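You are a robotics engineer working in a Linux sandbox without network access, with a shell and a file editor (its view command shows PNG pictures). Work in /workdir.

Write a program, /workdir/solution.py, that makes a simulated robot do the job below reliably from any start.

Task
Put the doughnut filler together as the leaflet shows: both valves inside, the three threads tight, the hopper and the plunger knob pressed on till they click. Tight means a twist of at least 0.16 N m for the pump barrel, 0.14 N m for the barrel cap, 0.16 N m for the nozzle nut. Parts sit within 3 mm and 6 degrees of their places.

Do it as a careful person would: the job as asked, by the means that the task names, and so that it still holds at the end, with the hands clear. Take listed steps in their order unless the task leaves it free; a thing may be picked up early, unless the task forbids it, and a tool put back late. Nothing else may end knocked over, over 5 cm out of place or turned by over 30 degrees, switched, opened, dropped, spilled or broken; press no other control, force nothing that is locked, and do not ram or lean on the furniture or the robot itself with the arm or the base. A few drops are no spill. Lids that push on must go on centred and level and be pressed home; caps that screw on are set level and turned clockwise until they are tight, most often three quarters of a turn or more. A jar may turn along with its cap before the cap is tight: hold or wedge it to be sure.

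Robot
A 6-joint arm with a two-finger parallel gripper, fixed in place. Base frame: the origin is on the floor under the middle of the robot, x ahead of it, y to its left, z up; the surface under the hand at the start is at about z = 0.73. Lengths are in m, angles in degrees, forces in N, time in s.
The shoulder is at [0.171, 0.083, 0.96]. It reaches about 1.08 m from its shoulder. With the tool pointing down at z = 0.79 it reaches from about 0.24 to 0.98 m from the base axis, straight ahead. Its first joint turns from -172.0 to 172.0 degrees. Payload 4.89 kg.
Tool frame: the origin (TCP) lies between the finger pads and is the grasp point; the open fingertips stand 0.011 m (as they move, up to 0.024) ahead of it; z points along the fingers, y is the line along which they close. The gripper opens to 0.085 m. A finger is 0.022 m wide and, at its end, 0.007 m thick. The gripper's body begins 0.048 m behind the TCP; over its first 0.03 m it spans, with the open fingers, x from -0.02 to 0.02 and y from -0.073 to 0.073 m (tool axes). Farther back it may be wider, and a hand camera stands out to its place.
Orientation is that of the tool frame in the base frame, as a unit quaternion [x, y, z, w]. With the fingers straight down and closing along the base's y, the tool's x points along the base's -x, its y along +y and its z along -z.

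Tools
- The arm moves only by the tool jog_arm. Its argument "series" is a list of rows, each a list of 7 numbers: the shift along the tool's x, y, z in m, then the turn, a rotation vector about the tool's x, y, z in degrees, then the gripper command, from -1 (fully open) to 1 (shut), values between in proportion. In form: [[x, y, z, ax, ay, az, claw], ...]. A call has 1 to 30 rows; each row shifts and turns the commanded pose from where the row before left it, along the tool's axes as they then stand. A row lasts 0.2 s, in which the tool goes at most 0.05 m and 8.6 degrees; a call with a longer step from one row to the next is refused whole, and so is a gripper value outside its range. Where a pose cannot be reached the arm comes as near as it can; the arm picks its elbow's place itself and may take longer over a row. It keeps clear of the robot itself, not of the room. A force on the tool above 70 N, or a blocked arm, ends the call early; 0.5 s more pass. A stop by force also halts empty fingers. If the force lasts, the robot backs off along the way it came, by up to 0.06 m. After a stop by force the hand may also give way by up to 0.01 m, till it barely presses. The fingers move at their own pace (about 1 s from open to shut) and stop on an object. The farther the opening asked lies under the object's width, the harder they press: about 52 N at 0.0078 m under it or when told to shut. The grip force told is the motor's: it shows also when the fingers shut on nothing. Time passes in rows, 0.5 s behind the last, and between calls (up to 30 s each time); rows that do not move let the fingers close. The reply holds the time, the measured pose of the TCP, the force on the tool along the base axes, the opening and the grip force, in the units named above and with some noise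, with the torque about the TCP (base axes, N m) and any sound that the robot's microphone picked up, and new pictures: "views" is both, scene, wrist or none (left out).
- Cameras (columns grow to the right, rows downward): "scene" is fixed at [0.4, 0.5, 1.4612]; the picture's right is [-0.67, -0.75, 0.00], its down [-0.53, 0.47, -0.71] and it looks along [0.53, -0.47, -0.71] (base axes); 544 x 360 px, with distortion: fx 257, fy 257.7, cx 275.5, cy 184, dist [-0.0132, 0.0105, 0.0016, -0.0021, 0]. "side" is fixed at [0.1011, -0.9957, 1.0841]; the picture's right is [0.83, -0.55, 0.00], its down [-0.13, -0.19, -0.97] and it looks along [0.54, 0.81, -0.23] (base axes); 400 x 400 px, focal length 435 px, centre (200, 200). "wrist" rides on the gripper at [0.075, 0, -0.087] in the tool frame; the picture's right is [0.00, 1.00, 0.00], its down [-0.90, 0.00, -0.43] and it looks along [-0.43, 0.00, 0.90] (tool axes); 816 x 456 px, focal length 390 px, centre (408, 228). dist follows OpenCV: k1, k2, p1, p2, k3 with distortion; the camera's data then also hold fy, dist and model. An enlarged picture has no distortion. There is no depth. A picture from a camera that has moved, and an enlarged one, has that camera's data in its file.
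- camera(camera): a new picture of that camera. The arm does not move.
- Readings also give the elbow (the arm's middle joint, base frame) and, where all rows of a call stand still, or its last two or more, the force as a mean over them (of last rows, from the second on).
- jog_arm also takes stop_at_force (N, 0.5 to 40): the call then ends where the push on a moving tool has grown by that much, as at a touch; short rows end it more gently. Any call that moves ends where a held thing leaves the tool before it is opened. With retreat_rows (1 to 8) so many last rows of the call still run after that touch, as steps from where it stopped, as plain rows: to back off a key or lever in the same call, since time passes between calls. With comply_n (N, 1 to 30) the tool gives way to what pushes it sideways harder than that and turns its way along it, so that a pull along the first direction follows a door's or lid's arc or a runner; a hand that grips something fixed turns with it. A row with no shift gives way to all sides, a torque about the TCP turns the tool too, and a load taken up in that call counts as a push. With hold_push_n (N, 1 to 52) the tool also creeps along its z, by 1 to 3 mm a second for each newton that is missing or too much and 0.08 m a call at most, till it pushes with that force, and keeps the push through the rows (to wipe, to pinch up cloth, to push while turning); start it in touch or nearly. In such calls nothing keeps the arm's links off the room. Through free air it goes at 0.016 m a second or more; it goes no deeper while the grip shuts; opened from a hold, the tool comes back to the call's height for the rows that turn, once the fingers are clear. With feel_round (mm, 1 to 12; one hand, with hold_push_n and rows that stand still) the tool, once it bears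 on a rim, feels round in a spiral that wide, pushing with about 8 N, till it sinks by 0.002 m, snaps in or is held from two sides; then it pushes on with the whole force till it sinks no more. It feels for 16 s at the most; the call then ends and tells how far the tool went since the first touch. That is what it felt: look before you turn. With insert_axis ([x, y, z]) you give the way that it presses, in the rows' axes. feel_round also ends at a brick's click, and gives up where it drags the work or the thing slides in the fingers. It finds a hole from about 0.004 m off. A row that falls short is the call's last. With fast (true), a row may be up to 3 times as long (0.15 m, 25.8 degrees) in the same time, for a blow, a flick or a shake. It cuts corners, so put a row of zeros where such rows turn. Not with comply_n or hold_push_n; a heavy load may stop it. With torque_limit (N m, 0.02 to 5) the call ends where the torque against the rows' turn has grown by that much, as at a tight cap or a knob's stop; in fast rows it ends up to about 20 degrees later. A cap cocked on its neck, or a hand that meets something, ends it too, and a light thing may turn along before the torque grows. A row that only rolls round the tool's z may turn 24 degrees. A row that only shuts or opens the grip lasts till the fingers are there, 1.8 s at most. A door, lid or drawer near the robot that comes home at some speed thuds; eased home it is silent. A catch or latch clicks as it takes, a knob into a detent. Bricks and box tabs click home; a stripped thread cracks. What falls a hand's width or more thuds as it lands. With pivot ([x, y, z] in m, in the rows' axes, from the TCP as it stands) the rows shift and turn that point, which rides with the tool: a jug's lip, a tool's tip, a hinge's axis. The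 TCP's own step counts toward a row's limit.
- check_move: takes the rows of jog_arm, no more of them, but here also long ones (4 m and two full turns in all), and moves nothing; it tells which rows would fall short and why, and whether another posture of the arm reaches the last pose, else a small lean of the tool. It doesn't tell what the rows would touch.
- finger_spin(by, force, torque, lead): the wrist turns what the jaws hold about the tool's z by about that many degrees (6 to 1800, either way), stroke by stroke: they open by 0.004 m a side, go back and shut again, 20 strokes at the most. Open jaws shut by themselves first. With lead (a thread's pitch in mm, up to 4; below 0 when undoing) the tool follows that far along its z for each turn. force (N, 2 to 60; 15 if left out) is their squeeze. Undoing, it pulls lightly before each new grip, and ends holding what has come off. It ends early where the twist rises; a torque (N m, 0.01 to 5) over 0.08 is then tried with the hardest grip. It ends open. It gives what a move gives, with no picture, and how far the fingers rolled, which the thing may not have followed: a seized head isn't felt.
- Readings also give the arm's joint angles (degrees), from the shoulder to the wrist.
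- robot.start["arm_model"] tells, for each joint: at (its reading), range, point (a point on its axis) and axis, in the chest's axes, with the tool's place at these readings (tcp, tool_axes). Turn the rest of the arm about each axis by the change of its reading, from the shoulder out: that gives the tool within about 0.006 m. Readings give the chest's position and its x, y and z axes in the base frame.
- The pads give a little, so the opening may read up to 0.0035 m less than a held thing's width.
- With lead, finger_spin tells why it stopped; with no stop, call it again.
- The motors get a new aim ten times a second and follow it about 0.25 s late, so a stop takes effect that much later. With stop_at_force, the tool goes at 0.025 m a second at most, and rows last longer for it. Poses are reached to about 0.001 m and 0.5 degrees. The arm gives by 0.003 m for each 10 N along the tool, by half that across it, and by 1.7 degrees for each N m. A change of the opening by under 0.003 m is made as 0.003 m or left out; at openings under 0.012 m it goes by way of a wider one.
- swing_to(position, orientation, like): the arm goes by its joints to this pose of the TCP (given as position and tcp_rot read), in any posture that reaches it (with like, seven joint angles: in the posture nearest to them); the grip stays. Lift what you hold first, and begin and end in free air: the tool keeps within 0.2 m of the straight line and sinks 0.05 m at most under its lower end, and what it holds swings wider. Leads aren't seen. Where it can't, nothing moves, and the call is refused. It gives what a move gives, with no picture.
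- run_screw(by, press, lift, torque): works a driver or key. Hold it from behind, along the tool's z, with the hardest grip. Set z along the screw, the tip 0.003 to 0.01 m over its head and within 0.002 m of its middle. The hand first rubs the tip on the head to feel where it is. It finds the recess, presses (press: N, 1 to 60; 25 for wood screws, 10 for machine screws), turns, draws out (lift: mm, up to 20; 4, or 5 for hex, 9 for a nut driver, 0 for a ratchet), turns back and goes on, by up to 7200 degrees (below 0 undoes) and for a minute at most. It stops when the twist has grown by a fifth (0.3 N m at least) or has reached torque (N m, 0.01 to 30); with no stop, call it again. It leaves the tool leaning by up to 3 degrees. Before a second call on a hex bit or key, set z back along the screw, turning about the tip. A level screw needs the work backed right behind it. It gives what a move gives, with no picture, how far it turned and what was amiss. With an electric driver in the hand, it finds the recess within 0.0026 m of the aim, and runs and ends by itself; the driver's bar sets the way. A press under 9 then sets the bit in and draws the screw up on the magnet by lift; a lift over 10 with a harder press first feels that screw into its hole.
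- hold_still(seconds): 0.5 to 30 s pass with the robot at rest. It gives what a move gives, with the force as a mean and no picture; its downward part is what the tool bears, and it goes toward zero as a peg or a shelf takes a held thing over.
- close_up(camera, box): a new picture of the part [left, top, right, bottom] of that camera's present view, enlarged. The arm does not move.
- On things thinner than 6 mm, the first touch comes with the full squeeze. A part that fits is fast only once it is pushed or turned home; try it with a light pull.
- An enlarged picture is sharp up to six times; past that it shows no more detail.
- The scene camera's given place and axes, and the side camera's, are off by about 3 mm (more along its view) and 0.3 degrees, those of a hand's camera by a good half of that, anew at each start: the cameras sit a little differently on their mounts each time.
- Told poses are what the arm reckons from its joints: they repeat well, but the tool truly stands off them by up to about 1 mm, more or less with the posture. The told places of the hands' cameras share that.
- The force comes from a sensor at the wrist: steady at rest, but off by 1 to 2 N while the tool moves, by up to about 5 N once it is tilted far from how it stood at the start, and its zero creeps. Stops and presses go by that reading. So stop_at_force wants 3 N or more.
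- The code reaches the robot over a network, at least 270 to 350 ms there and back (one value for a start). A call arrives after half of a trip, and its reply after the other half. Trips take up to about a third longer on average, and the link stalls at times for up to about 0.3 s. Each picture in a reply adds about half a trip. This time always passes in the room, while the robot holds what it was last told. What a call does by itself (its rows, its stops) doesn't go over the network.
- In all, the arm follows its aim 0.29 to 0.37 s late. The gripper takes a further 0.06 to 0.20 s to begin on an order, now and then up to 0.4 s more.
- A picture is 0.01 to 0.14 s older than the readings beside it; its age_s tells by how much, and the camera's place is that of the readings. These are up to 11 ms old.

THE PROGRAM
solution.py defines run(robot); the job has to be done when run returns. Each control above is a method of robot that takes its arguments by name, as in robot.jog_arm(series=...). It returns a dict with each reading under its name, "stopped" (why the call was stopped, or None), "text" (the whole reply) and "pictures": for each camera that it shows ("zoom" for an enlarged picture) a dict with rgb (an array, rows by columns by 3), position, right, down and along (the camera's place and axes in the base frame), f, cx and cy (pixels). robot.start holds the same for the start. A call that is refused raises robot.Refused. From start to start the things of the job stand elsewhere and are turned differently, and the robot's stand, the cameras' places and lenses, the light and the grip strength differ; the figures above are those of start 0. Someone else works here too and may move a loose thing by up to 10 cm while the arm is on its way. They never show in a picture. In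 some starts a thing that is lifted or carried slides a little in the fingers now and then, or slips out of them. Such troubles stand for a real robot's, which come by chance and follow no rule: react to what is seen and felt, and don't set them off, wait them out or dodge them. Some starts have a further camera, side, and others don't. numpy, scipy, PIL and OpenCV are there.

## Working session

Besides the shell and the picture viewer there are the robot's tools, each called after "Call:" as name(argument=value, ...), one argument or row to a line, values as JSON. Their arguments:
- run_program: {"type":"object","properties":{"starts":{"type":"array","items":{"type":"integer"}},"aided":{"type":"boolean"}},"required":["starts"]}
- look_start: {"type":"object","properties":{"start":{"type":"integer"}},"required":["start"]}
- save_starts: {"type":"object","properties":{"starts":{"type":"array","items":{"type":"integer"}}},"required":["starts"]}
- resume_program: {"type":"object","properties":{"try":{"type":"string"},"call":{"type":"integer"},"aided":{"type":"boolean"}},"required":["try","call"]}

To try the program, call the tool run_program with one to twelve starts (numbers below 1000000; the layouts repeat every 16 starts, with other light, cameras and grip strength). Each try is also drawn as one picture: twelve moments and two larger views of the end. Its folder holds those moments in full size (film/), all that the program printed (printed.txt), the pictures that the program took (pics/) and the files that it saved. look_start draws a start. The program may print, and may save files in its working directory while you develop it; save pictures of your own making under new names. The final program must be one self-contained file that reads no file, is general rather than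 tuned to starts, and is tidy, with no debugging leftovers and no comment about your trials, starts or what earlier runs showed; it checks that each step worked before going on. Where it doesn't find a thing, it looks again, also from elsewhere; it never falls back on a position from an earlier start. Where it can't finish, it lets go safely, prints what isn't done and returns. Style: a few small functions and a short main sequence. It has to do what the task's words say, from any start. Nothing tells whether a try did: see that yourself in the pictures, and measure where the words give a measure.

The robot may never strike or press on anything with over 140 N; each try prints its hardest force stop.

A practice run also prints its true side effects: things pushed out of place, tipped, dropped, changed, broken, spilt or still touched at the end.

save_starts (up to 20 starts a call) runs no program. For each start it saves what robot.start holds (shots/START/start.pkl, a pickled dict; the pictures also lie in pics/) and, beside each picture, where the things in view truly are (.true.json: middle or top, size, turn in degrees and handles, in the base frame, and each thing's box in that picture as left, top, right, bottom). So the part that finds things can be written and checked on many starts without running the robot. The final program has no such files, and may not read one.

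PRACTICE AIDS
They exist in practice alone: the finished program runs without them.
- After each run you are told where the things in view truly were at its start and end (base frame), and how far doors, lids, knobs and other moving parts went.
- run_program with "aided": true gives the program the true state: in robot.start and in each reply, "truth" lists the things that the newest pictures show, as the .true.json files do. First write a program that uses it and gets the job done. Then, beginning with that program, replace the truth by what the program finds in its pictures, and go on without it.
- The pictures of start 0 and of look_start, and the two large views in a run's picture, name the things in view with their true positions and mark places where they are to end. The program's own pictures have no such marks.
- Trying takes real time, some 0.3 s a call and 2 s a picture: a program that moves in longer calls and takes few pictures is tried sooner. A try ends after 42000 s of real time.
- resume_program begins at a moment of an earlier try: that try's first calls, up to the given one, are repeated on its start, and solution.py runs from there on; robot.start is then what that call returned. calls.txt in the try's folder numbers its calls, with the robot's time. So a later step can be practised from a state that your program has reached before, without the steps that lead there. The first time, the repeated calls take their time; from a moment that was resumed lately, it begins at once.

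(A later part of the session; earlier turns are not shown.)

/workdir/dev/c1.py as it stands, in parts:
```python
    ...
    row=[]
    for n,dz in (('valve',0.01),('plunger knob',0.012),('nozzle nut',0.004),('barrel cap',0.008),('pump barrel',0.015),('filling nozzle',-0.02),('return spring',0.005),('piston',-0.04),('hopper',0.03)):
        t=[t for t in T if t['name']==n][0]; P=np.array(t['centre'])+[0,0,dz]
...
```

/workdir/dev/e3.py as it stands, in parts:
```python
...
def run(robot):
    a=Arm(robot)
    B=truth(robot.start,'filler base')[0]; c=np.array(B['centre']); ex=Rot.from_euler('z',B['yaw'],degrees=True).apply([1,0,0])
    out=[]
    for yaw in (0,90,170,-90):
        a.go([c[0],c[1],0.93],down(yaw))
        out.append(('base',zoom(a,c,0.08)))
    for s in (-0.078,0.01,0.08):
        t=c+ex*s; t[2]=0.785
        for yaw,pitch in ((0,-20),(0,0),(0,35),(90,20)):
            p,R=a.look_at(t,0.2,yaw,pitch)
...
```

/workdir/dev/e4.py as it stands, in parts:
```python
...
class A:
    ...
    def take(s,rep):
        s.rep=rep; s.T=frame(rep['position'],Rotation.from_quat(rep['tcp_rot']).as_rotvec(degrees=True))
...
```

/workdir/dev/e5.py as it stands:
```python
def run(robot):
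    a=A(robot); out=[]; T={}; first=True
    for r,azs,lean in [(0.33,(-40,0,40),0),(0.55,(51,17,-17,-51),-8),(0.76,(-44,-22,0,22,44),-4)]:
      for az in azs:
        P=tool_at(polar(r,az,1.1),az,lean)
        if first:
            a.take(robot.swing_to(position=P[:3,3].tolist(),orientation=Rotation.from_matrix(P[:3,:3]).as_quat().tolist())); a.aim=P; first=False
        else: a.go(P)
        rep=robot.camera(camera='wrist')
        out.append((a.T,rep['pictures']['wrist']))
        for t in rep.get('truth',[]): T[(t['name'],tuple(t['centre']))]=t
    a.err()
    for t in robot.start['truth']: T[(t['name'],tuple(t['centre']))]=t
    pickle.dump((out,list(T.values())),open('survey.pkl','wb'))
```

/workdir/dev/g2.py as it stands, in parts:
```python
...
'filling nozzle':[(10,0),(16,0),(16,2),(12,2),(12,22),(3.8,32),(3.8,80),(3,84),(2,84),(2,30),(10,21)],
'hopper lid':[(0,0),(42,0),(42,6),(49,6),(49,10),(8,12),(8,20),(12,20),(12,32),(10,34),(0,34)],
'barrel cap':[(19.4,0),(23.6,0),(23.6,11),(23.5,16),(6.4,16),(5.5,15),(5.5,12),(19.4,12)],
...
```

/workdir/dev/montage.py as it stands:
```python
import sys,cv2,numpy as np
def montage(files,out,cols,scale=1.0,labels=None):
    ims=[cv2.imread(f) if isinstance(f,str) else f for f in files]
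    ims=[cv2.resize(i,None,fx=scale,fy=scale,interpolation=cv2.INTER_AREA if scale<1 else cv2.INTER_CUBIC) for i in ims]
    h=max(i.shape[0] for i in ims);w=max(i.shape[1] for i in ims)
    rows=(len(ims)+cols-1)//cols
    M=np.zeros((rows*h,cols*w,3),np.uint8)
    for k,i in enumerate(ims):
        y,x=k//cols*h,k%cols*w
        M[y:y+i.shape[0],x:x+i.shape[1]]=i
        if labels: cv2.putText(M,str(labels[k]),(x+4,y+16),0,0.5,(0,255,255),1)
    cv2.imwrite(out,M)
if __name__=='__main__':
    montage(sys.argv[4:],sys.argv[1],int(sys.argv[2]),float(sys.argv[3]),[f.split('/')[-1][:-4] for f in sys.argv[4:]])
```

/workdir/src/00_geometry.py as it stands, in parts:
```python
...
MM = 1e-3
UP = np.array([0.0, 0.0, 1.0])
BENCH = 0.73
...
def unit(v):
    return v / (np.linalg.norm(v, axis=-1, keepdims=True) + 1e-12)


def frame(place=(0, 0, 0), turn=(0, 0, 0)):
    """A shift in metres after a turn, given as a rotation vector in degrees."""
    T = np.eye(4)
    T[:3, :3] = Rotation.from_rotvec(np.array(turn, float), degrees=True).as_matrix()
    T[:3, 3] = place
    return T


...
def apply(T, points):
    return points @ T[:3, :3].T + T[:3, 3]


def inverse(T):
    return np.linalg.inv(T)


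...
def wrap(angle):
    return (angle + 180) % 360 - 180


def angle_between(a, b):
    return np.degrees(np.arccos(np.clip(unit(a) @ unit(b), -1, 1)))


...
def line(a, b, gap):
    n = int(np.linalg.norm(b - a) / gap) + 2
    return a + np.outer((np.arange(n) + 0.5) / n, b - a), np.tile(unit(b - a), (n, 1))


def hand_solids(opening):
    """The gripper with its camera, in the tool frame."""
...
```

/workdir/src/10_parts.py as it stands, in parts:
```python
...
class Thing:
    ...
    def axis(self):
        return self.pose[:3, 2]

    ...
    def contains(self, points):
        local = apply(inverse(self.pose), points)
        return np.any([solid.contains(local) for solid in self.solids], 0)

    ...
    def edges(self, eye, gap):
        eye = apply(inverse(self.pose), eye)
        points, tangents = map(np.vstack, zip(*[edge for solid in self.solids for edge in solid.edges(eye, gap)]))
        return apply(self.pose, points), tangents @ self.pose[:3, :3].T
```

View /workdir/tmp/a.png

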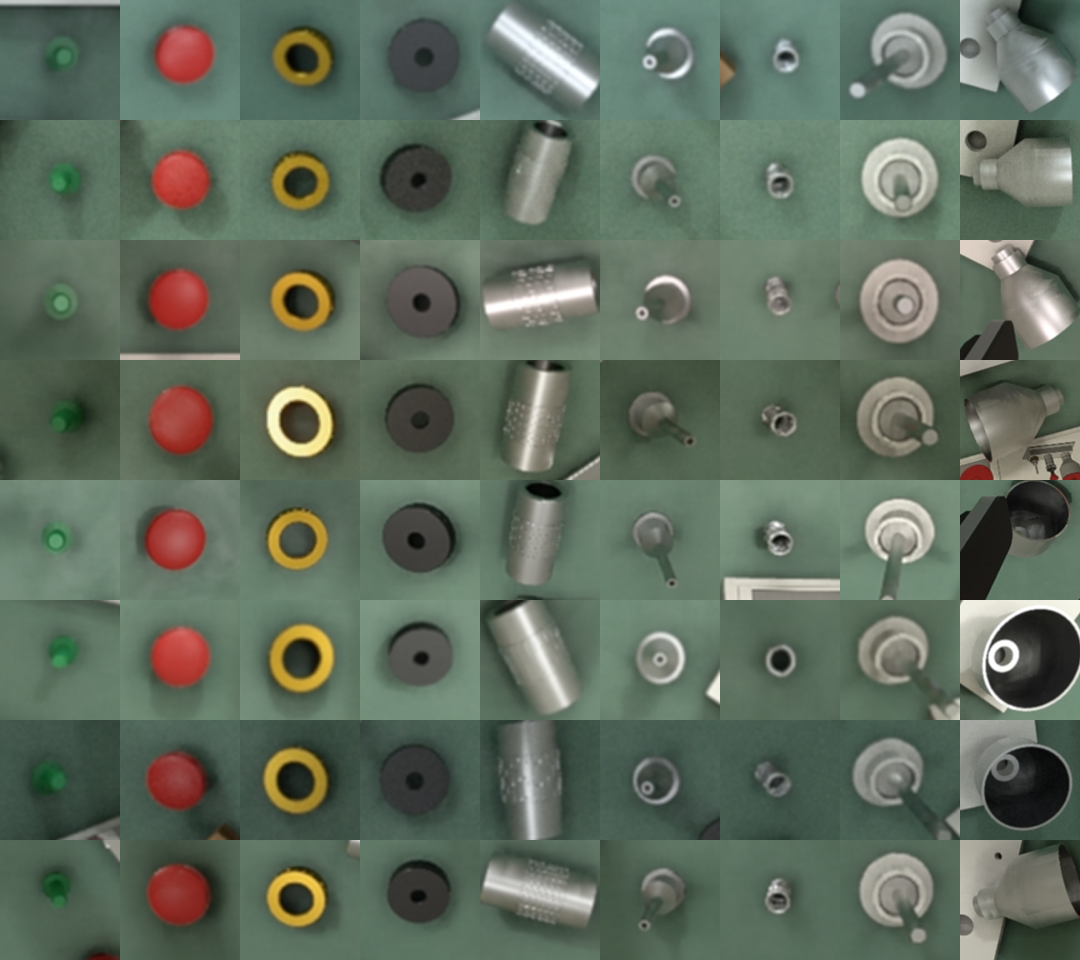

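```bash
cd /workdir; cat > src/20_vision.py <<'E'


# ---------------------------------------------------------------- fitting a thing's edges to pictures

def camera_pose(picture):
    axes = np.column_stack([picture["right"], picture["down"], picture["along"]])
    return frame(picture["position"], Rotation.from_matrix(axes).as_rotvec(degrees=True))


class View:
    """A picture without distortion, with the camera's pose and the hand that hides part of it."""

    def __init__(self, picture, pose, hand):
        self.rgb, self.pose, self.hand = picture["rgb"], pose, hand
        self.lens = np.array([[picture["f"], 0, picture["cx"] - 0.5], [0, picture["f"], picture["cy"] - 0.5], [0, 0, 1]])
        self.slopes = {}

    @property
    def eye(self):
        return self.pose[:3, 3]

    @property
    def projection(self):
        return self.lens @ inverse(self.pose)[:3]

    def pixels(self, points):
        p = apply(self.projection, points)
        return np.float32(p[..., :2] / np.maximum(p[..., 2:], 1e-3))

    def pixel_size(self, point):
        return np.linalg.norm(point - self.eye) / self.lens[0, 0]

    def shows(self, points):
        uv = self.pixels(points)
        return ((uv > 3) & (uv < np.array(self.rgb.shape[1::-1]) - 4)).all(-1)

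    def cover(self, things, grow):
        """Mask of the pixels that these things take up."""
        mask = np.zeros(self.rgb.shape[:2], np.uint8)
        for thing in things:
            for solid in thing.solids:
                points = apply(thing.pose, solid.skin(0.01))
                ahead = points[(points - self.eye) @ self.pose[:3, 2] > 0.02]
                if len(ahead):
                    cv2.fillConvexPoly(mask, cv2.convexHull(np.int32(self.pixels(ahead))), 1)
        return cv2.dilate(mask, np.ones((2 * grow + 1,) * 2)) > 0

    def edge_strength(self, points, tangents, spots, blur):
        """How clearly, in units of the grain, edges run at spots[i] the way the edge at points[i] does."""
        blur = max(1.0, round(blur))
        if blur not in self.slopes:
            tone = cv2.GaussianBlur(np.sqrt(np.float32(self.rgb) + 4), (0, 0), blur)
            dy, dx = np.gradient(tone, axis=(0, 1))
            tensor = np.stack([dx * dx, dx * dy, dy * dy], -1).sum(2)
            self.slopes[blur] = tensor / (np.percentile(tensor[..., 0] + tensor[..., 2], 35) * 10 + (0.06 / blur) ** 2)
        tx, ty = unit(self.pixels(points + tangents * MM) - self.pixels(points)).T[..., None]
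        xx, xy, yy = cv2.remap(self.slopes[blur], self.pixels(spots), None, cv2.INTER_CUBIC).transpose(2, 0, 1)
        along = xx * tx * tx + 2 * xy * tx * ty + yy * ty * ty
        return np.maximum(xx + yy - 5 * along, 0)


def visible_edges(view, thing, others):
    size = np.ptp(thing.skin(0.05), axis=0).max()
    points, tangents = thing.edges(view.eye, max(1.5 * MM, size / 45))
    keep = view.shows(points)
    points, tangents = points[keep], tangents[keep]
    sight = points[:, None] + unit(view.eye - points)[:, None] * np.geomspace(0.0005, 0.16, 60)[:, None]
    keep = ~thing.contains(sight).any(1) & (points[:, 2] > BENCH - 3 * MM)
    for other in [view.hand, *others]:
        if np.linalg.norm(other.at(0) - thing.at(0)) < 0.35:
            keep[keep] = ~other.contains(sight[keep]).any(1)
    return points[keep], tangents[keep]


def edge_gaps(view, thing, others, reach):
    """Visible edge points, their normals, the gaps to the edges in the picture, and weights."""
    points, tangents = visible_edges(view, thing, others)
    if len(points) < 10:
        return np.zeros((0, 3)), np.zeros((0, 3)), np.zeros(0), np.zeros(0)
    normals = unit(np.cross(tangents, view.eye - points))
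    pixel = view.pixel_size(points.mean(0))
    steps = np.linspace(-1, 1, 61) * max(2 * reach, 3 * pixel)
    strength = view.edge_strength(points, tangents, points[:, None] + normals[:, None] * steps[:, None], reach / pixel / 6)
    clarity = strength / (1 + strength)
    peaks = (strength >= np.roll(strength, 1, 1)) & (strength > np.roll(strength, -1, 1))
    peaks[:, [0, -1]] = False
    best = np.argmax(peaks * clarity * np.exp(-2 * (steps / steps[-1]) ** 2), 1)
    return points, normals, steps[best], (peaks * clarity)[np.arange(len(best)), best]


def robust_solve(jacobian, gaps, weights, scale, prior, so_far):
    """The change that best closes the gaps, where a total change of prior's size is to be expected."""
    change = np.zeros(len(prior))
    for _ in range(6):
        w = weights / (1 + ((gaps - jacobian @ change) / scale) ** 2) / scale ** 2 / 4
        change = np.linalg.solve(jacobian.T * w @ jacobian + np.diag(prior ** -2.0), jacobian.T @ (w * gaps) - so_far / prior ** 2)
    return change


def motion_rows(points, normals, axes):
    """How far a shift (m) and a turn (degrees) in these axes carry the points along their normals."""
    points, normals = apply(inverse(axes), points), normals @ axes[:3, :3]
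    return np.hstack([normals, np.radians(np.cross(points, normals))])


def moved(pose, axes, change):
    return axes @ frame(change[:3], change[3:]) @ inverse(axes) @ pose


def fit(thing, views, others, axes, play, reaches=(1.5, 0.8, 0.4, 0.3)):
    """Moves the thing onto its edges, by about play (mm, degrees) in the axes; tells the share that match."""
    prior, total = np.array(play) * [MM, MM, MM, 1, 1, 1], np.zeros(6)
    pixel = min(view.pixel_size(thing.at(0)) for view in views)
    for reach in reaches:
        points, normals, gaps, weights = map(np.concatenate, zip(*[edge_gaps(v, thing, others, reach * MM) for v in views]))
        if len(points) == 0:
            return 0.0
        jacobian = motion_rows(points, normals, axes)
        change = robust_solve(jacobian, gaps, weights, max(reach * MM, pixel) / 2, prior, total)
        thing.pose, total = moved(thing.pose, axes, change), total + change
    return np.mean(weights * np.exp(-((gaps - jacobian @ change) / max(0.5 * MM, pixel)) ** 2))


def search(thing, view, others, shifts, blur=0.4 * MM):
    """The shift that lays the thing's edges best on the picture's, and how well."""
    points, tangents = visible_edges(view, thing, others)
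    if len(points) < 10:
        return 0.0, np.zeros(3)
    strength = view.edge_strength(points, tangents, points[:, None] + shifts, blur / view.pixel_size(points.mean(0)))
    scores = np.mean(strength / (4 + strength), 0)
    return scores.max(), shifts[scores.argmax()]


def grid(a, b, reach, step):
    s = np.arange(-reach, reach + step / 2, step) * MM
    return (s[:, None, None] * a + s[:, None] * b).reshape(-1, 3)
E
cat > src/30_survey.py <<'E'


# ---------------------------------------------------------------- finding the things on the bench

CELL, LAYER = 0.004, 0.008
CORNER, CELLS = np.array([0.0, -0.95, BENCH]), (480, 300)
COLOURS = ["grey", "dark", "red", "brass", "green"]

# Colour, and the tilts at which a thing rests on the bench; the first ones are the usual ones.
LOOKS = {
    "base": ("grey", [0], []), "leaflet": ("grey", [28], []), "board": ("grey", [0], []),
    "hopper": ("grey", [0, 68, 79, 90], [180]), "lid": ("red", [0], [148, 180]), "barrel": ("grey", [0, 90], []),
    "holder": ("grey", [0], []), "cap": ("dark", [0], [90, 180]), "knob": ("red", [0], [64, 180]),
    "nut": ("brass", [0], [90, 180]), "piston": ("grey", [0], [94]), "nozzle": ("grey", [0], [99]),
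    "spring": ("grey", [0], [90]), "valve": ("green", [0], [103]),
}


def ramp(value, zero, one):
    return np.clip((value - zero) / (one - zero), 0, 1)


def tints(rgb):
    red, green, blue = np.log(np.float32(rgb) + 2).transpose(2, 0, 1)
    return np.dstack([red - green, blue - green, green])


def bench_tint(views):
    samples = np.vstack([tints(view.rgb[::5, ::5]).reshape(-1, 3) for view in views])
    counts, reds, blues = np.histogram2d(samples[:, 0], samples[:, 1], 30, [(-0.6, -0.06), (-0.5, 0.1)])
    i, j = np.unravel_index(counts.argmax(), counts.shape)
    return np.median(samples[np.hypot(samples[:, 0] - reds[i], samples[:, 1] - blues[j]) < 0.08], 0)


def colours(view, bench):
    """How much each pixel is of each of COLOURS, and last, of the bench's colour."""
    red, blue, light = (tints(cv2.GaussianBlur(view.rgb, (0, 0), 0.6)) - bench).transpose(2, 0, 1)
    bare = ramp(np.hypot(red, blue), 0.12, 0.05)
    grey = (1 - bare) * ramp(np.hypot(red - 0.18, blue - 0.1), 0.28, 0.18)
    return np.float32(np.dstack([grey, grey * ramp(light, 0, -0.4), ramp(red, 0.5, 0.8) * ramp(blue, -0.3, -0.1),
                                 ramp(red, 0.15, 0.3) * ramp(blue, -0.15, -0.45), ramp(red, -0.12, -0.3), bare]))


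def onto_level(view, image, height):
    """The image as it falls on the grid of cells at a height above the bench."""
    cells = np.array([[CELL, 0, CORNER[0]], [0, CELL, CORNER[1]], [0, 0, BENCH + height], [0, 0, 1]])
    mapping = view.projection @ cells
    level = cv2.warpPerspective(image, mapping, CELLS[::-1], flags=cv2.INTER_LINEAR | cv2.WARP_INVERSE_MAP)
    rows, columns = np.ogrid[:CELLS[0], :CELLS[1]]
    level[mapping[2, 0] * columns + mapping[2, 1] * rows + mapping[2, 2] <= 0] = 0
    return level


def cells_of(points):
    column, row = np.round((points[..., :2] - CORNER[:2]) / CELL).astype(int).T
    return np.clip(row.T, 0, CELLS[0] - 1), np.clip(column.T, 0, CELLS[1] - 1)


def resting(kind, tilt):
    """The thing lying on the bench at this tilt, with its middle over the origin."""
    thing = Thing(kind, frame(turn=(0, tilt, 0)))
    low, high = np.percentile(thing.skin(0.004), (0, 100), 0)
    return frame(-(low + high) / 2 * (1, 1, 0) + UP * (BENCH - low[2])) @ thing.pose


def settle(thing, views, others, reaches=(1.5, 0.8, 0.4, 0.3)):
    """Fits a thing that rests on something."""
    upright = abs(thing.axis[2]) > 0.99
    play = (5, 5, 2, 0.3, 0.3, 5) if upright else (5, 5, 2, 4, 4, 8)
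    return fit(thing, views, others, frame(thing.skin(0.05).mean(0)), play, reaches)


class Survey:
    """What several views agree on: the colour of each cell of the space above the bench."""

    def __init__(self, views, bench):
        self.views, self.bench = views, bench
        self.volume = np.zeros((17, *CELLS, len(COLOURS)), np.float32)
        seen = [np.float32(~view.cover([view.hand], 3))[..., None] for view in views]
        images = [np.dstack([colours(view, bench)[..., :-1] * mask, mask]) for view, mask in zip(views, seen)]
        for k in range(len(self.volume)):
            levels = np.array([onto_level(view, image, k * LAYER) for view, image in zip(views, images)])
            self.volume[k] = levels[..., :-1].sum(0) / (levels[..., -1:].sum(0) + 0.2)
            if k == 0:
                self.ground = (levels[..., :-1] + 1 - levels[..., -1:]).min(0)

    def guesses(self, kind, tilt, taken):
        """Scores and poses at which the thing has its colour all over and another colour around it."""
        colour = COLOURS.index(LOOKS[kind][0])
        thing = Thing(kind, resting(kind, tilt))
        skin = thing.skin(0.003)
        skin = np.random.default_rng(0).permutation(skin[skin[:, 2] < BENCH + 16 * LAYER])
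        corners = cv2.convexHull(np.float32(skin[:, :2]))[:, 0]
        border = np.vstack([line(a, b, CELL)[0] + 2 * CELL * unit(b - a)[::-1] * (1, -1)
                            for a, b in zip(corners, np.roll(corners, -1, 0))])
        border = np.pad(border[::len(border) // 40 + 1], ((0, 0), (0, 1)))
        volume, ground = self.volume[..., colour] * ~taken, self.ground[..., colour]
        stride = 1 if np.ptp(corners, axis=0).max() < 0.1 else 2
        rows, columns = stride * np.array(np.nonzero(volume[:3, ::stride, ::stride].max(0) > 0.45))
        layers = np.round((skin[:120, 2] - BENCH) / LAYER).astype(int)
        turns = np.arange(0, 360, 5 * (3 - stride)) if tilt % 180 or isinstance(thing.solids[0], Box) else [0]
        scores = np.zeros((len(turns), len(rows)), np.float32)
        for k, turn in enumerate(turns):
            for points, image, sign in ((skin[:120], volume, 1), (border, ground, -0.6)):
                across, along = np.round(apply(frame(turn=(0, 0, turn)), points)[:, :2] / CELL).astype(int).T
                offsets = (layers * CELLS[0] * (sign > 0))[:len(points)] * CELLS[1] + along * CELLS[1] + across
                scores[k] += sign * image.ravel().take((rows * CELLS[1] + columns)[:, None] + offsets, mode="clip").mean(1)
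        while scores.size and scores.max() > 0.1:
            k, best = np.unravel_index(scores.argmax(), scores.shape)
            place = CORNER * (1, 1, 0) + (columns[best] * CELL, rows[best] * CELL, 0)
            yield scores[k, best], frame(place, (0, 0, turns[k])) @ thing.pose
            alike = np.abs(wrap(np.array(turns) - turns[k])) < 45
            scores[np.ix_(alike, np.hypot(rows - rows[best], columns - columns[best]) < 5)] = 0

    def find(self, kind, known, tilts):
        """The thing's most likely poses, best first, each with the share of its edges that match."""
        taken = np.zeros(CELLS, np.uint8)
        for other in known:
            if other.kind not in ("board", "holder"):
                skin = other.skin(0.003)
                taken[cells_of(skin[skin[:, 2] < BENCH + 0.04])] = 1
        guesses = [guess for tilt in tilts for guess, _ in zip(self.guesses(kind, tilt, taken > 0), range(5))]
        found = []
        for score, pose in sorted(guesses, key=lambda guess: -guess[0])[:6]:
            thing = Thing(kind, pose)
            middle = thing.skin(0.05).mean(0)
            views = sorted((v for v in self.views if v.shows(middle)), key=lambda v: v.pixel_size(middle))[:4]
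            if views:
                found.append((settle(thing, views, known, (4, 2, 1)), score, thing))
        return sorted(found, key=lambda f: -f[0] - 0.5 * f[1])

    def clutter(self, known):
        """Heights of whatever else stands about: nothing stands where some view sees the bench."""
        masks = [(np.float32(~v.cover([v.hand], 3)), v.cover(known, 4)) for v in self.views]
        bare = [np.maximum(colours(v, self.bench)[..., -1], cover) * seen for v, (seen, cover) in zip(self.views, masks)]
        blocked = np.max([onto_level(v, seen, 0) for v, (seen, _) in zip(self.views, masks)], 0) > 0.9
        tall = cv2.blur(self.volume[0, ..., 0], (9, 9)) > 0.5
        heights = np.zeros(CELLS, np.float32)
        for height in np.arange(0, 0.3, 0.015):
            blocked &= np.max([onto_level(v, image, height) for v, image in zip(self.views, bare)], 0) < 0.5
            heights += 0.015 * (blocked & (tall | (height < 0.085)))
        return cv2.morphologyEx(heights, cv2.MORPH_OPEN, np.ones((2, 2)))
E
cat > dev/t_survey.py <<'E'
import sys,pickle,glob,time
exec(''.join(open(f).read() for f in sorted(glob.glob('src/[0-3]*.py'))))
NAMES={'base':'filler base','nozzle':'filling nozzle','nut':'nozzle nut','barrel':'pump barrel','cap':'barrel cap','spring':'return spring','knob':'plunger knob','lid':'hopper lid','holder':'piston holder','board':'draining board'}
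def middle(t):
    s=apply(inverse(t.pose),t.skin(0.01)); return apply(t.pose,(s.min(0)+s.max(0))/2)
def load(f):
    o,T=pickle.load(open(f,'rb'))
    return [View(p,camera_pose(p),Thing('hand',H,hand_solids(0.085))) for H,p in o],T
def draw(view,things):
    im=view.rgb[...,::-1].copy()
    for t in things:
        P,_=visible_edges(view,t,[o for o in things if o is not t])
        for u in view.pixels(P): im[int(round(u[1])),int(round(u[0]))]=(255,0,255)
    return im
if __name__=='__main__':
  for n in sys.argv[1:]:
    views,T=load(glob.glob(f'runs/007_start{n}/survey.pkl')[0]); t0=time.time()
    S=Survey(views,bench_tint(views)); known=[]; s=f'{n} vol {time.time()-t0:.1f}s '
    for kind in list(LOOKS)+['valve']:
        t0=time.time(); F=S.find(kind,known,LOOKS[kind][1])
        if not F: s+=f'\n  {kind} NONE'; continue
        t=F[0][2]; known.append(t); m=middle(t)
        tr=[x for x in T if x['name']==NAMES.get(kind,kind)] or ([x for x in T if x['name']=='piston'] if kind=='holder' else [])
        e=min([np.linalg.norm((m-x['centre'])[:2]) for x in tr])*1e3 if tr else -1
        alt=[f for f in F[1:] if np.linalg.norm(middle(f[2])-m)>0.012 or angle_between(f[2].axis,t.axis)>20 or (kind=='base' and f[2].pose[:3,0]@t.pose[:3,0]<0)]
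        s+=f'| {kind} {e:.0f}mm {F[0][0]:.2f}/{F[0][1]:.2f}'+(f' ({alt[0][0]:.2f}/{alt[0][1]:.2f})' if alt else '')+f' {time.time()-t0:.0f}s '
    print(s,flush=True)
    pickle.dump([(t.kind,t.pose) for t in known],open(f'tmp/known{n}.pkl','wb'))
    H=S.clutter(known); cv2.imwrite(f'tmp/h{n}.png',np.uint8(H*800))
    for i in (4,5,8,9): cv2.imwrite(f'tmp/v{n}_{i}.png',draw(views[i],known))
E
time python3 dev/t_survey.py 32; python3 dev/montage.py tmp/a.png 2 1 tmp/v32_{5,8,9}.png tmp/h32.png
```

```text
32 vol 1.2s | base 0mm 0.35/0.85 (0.24/0.86) 1s | leaflet 484mm 0.13/0.87 1s | board 4mm 0.51/0.91 (0.31/0.73) 1s | hopper 524mm 0.21/0.83 (0.20/0.80) 2s | lid 2mm 0.63/0.88 (0.13/0.57) 0s | barrel 542mm 0.19/0.84 (0.19/0.85) 1s | holder 3mm 0.53/0.90 (0.25/0.77) 1s | cap 3mm 0.59/0.73 (0.23/0.39) 0s | knob 4mm 0.54/0.85 (0.14/0.77) 0s | nut 4mm 0.40/0.76 (0.27/0.75) 0s | piston 457mm 0.16/0.82 (0.14/0.87) 0s | nozzle 654mm 0.16/0.84 (0.16/0.84) 1s | spring 425mm 0.23/0.88 (0.21/0.85) 0s | valve 2mm 0.47/0.78 (0.39/0.78) 0s | valve 3mm 0.39/0.78 (0.10/0.14) 0s 
real	0m11.960s
user	0m11.794s
sys	0m0.809s
```

View /workdir/tmp/a.png

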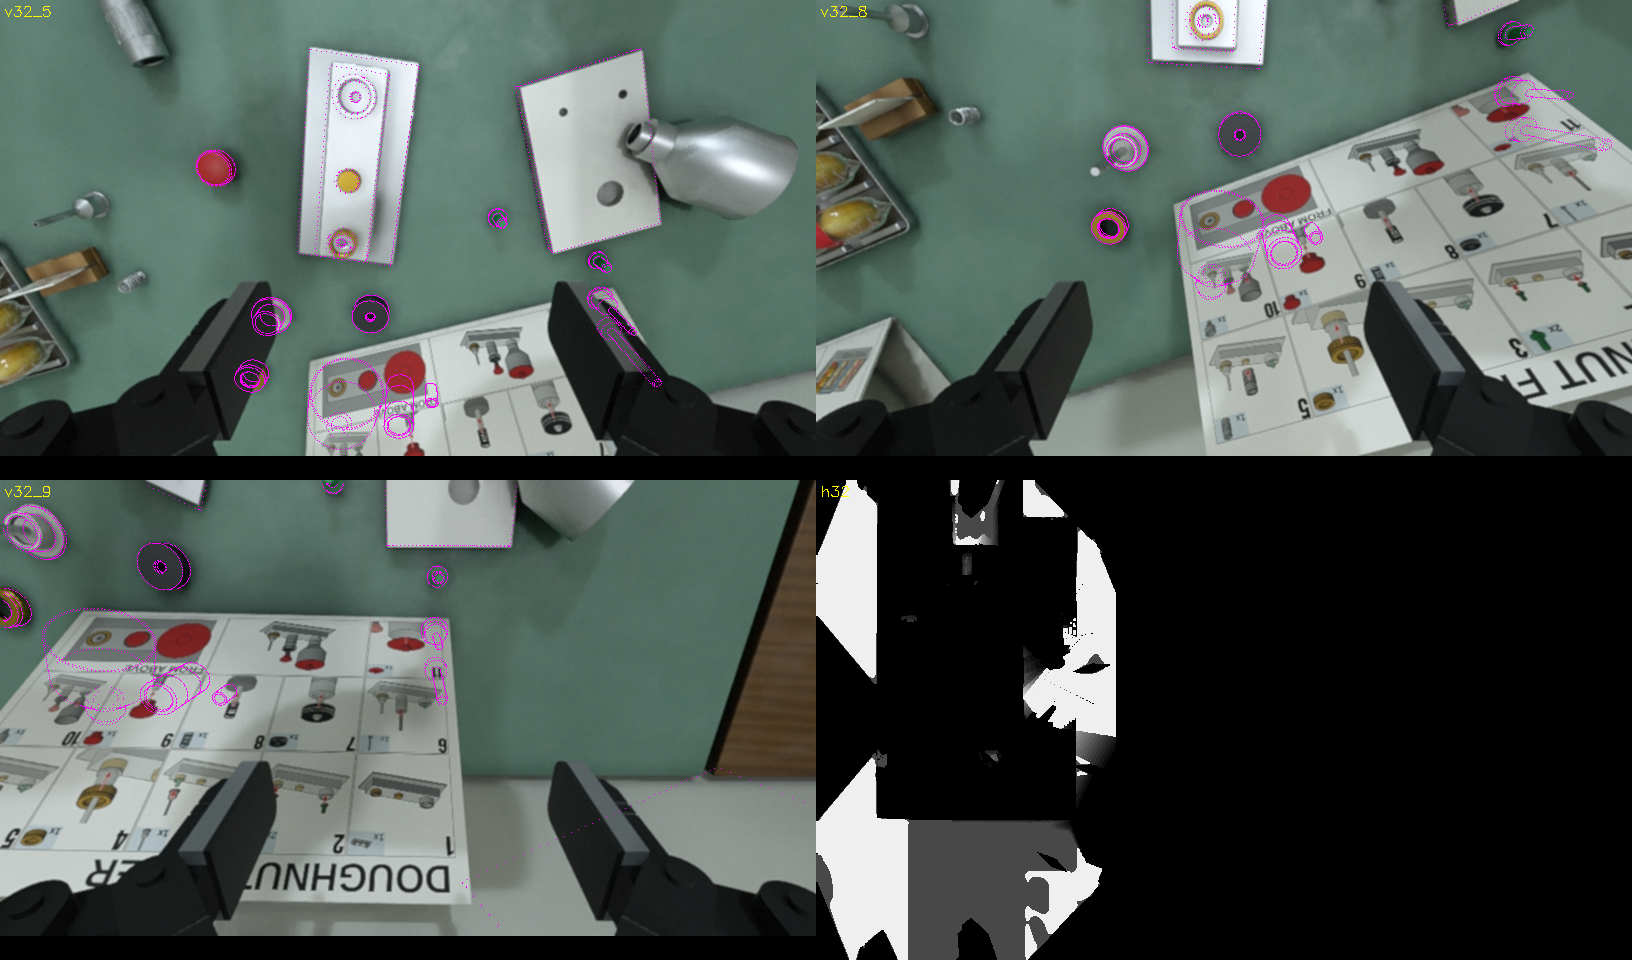

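```bash
cd /workdir && ls -la . src dev runs tmp | head -150
```

```text
.:
total 48
drwxr-xr-x  9 agent agent 4096 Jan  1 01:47 .
drwxr-xr-x 22 root  root  4096 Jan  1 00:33 ..
drwxr-xr-x  2 agent agent 4096 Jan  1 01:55 dev
drwxr-xr-x  2 agent agent 4096 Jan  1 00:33 pics
drwxr-xr-x 22 agent agent 4096 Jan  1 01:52 runs
drwxr-xr-x 18 agent agent 4096 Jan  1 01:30 shots
-rw-r--r--  1 agent agent 7014 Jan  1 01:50 solution.py
drwxr-xr-x  2 agent agent 4096 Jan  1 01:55 src
drwxr-xr-x  3 agent agent 4096 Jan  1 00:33 start0
drwxr-xr-x  2 agent agent 4096 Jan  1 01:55 tmp

dev:
total 60
drwxr-xr-x 2 agent agent 4096 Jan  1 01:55 .
drwxr-xr-x 9 agent agent 4096 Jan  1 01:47 ..
-rw-r--r-- 1 agent agent 1652 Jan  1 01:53 c1.py
-rw-r--r-- 1 agent agent  583 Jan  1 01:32 e1.py
-rw-r--r-- 1 agent agent 1014 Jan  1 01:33 e2.py
-rw-r--r-- 1 agent agent 2733 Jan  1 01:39 e3.py
-rw-r--r-- 1 agent agent 2061 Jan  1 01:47 e4.py
-rw-r--r-- 1 agent agent  719 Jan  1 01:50 e5.py
-rw-r--r-- 1 agent agent 1489 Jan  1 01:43 g1.py
-rw-r--r-- 1 agent agent 1718 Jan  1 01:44 g2.py
-rw-r--r-- 1 agent agent 4013 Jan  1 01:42 geo.py
-rw-r--r-- 1 agent agent 2290 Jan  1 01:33 lib0.py
-rw-r--r-- 1 agent agent  761 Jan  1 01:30 montage.py
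-rw-r--r-- 1 agent agent 1538 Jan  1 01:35 rect.py
-rw-r--r-- 1 agent agent 1992 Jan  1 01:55 t_survey.py

runs:
total 88
drwxr-xr-x 22 agent agent 4096 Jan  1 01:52 .
drwxr-xr-x  9 agent agent 4096 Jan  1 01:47 ..
drwxr-xr-x  4 agent agent 4096 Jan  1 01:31 002_start0
drwxr-xr-x  4 agent agent 4096 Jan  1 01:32 003_start13
drwxr-xr-x  4 agent agent 4096 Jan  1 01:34 004_start14
drwxr-xr-x  4 agent agent 4096 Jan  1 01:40 005_start5
drwxr-xr-x  4 agent agent 4096 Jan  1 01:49 006_start0
drwxr-xr-x  4 agent agent 4096 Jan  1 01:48 006_start17
drwxr-xr-x  4 agent agent 4096 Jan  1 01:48 006_start18
drwxr-xr-x  4 agent agent 4096 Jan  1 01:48 006_start19
drwxr-xr-x  4 agent agent 4096 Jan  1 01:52 007_start32
drwxr-xr-x  4 agent agent 4096 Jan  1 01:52 007_start33
drwxr-xr-x  4 agent agent 4096 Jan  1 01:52 007_start36
drwxr-xr-x  4 agent agent 4096 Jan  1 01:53 007_start37
drwxr-xr-x  4 agent agent 4096 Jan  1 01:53 007_start38
drwxr-xr-x  4 agent agent 4096 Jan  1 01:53 007_start39
drwxr-xr-x  4 agent agent 4096 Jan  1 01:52 007_start40
drwxr-xr-x  4 agent agent 4096 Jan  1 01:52 007_start41
drwxr-xr-x  4 agent agent 4096 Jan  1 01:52 007_start42
drwxr-xr-x  4 agent agent 4096 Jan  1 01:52 007_start45
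drwxr-xr-x  4 agent agent 4096 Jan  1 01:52 007_start46
drwxr-xr-x  4 agent agent 4096 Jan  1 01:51 007_start47

src:
total 36
drwxr-xr-x 2 agent agent 4096 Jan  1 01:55 .
drwxr-xr-x 9 agent agent 4096 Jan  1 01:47 ..
-rw-r--r-- 1 agent agent 5485 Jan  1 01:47 00_geometry.py
-rw-r--r-- 1 agent agent 2886 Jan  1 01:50 10_parts.py
-rw-r--r-- 1 agent agent 6535 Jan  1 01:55 20_vision.py
-rw-r--r-- 1 agent agent 8010 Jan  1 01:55 30_survey.py

tmp:
total 10588
drwxr-xr-x 2 agent agent    4096 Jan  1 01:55 .
drwxr-xr-x 9 agent agent    4096 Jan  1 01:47 ..
-rw-r--r-- 1 agent agent 1501001 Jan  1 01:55 a.png
-rw-r--r-- 1 agent agent 1118982 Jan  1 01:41 b.png
-rw-r--r-- 1 agent agent    7659 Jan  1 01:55 h32.png
-rw-r--r-- 1 agent agent    2666 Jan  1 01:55 known32.pkl
-rw-r--r-- 1 agent agent 3542384 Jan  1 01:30 m_scene.png
-rw-r--r-- 1 agent agent 2722125 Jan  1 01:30 m_wrist.png
-rw-r--r-- 1 agent agent  459116 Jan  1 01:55 v32_4.png
-rw-r--r-- 1 agent agent  481218 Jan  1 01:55 v32_5.png
-rw-r--r-- 1 agent agent  506872 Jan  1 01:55 v32_8.png
-rw-r--r-- 1 agent agent  474923 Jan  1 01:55 v32_9.png
```

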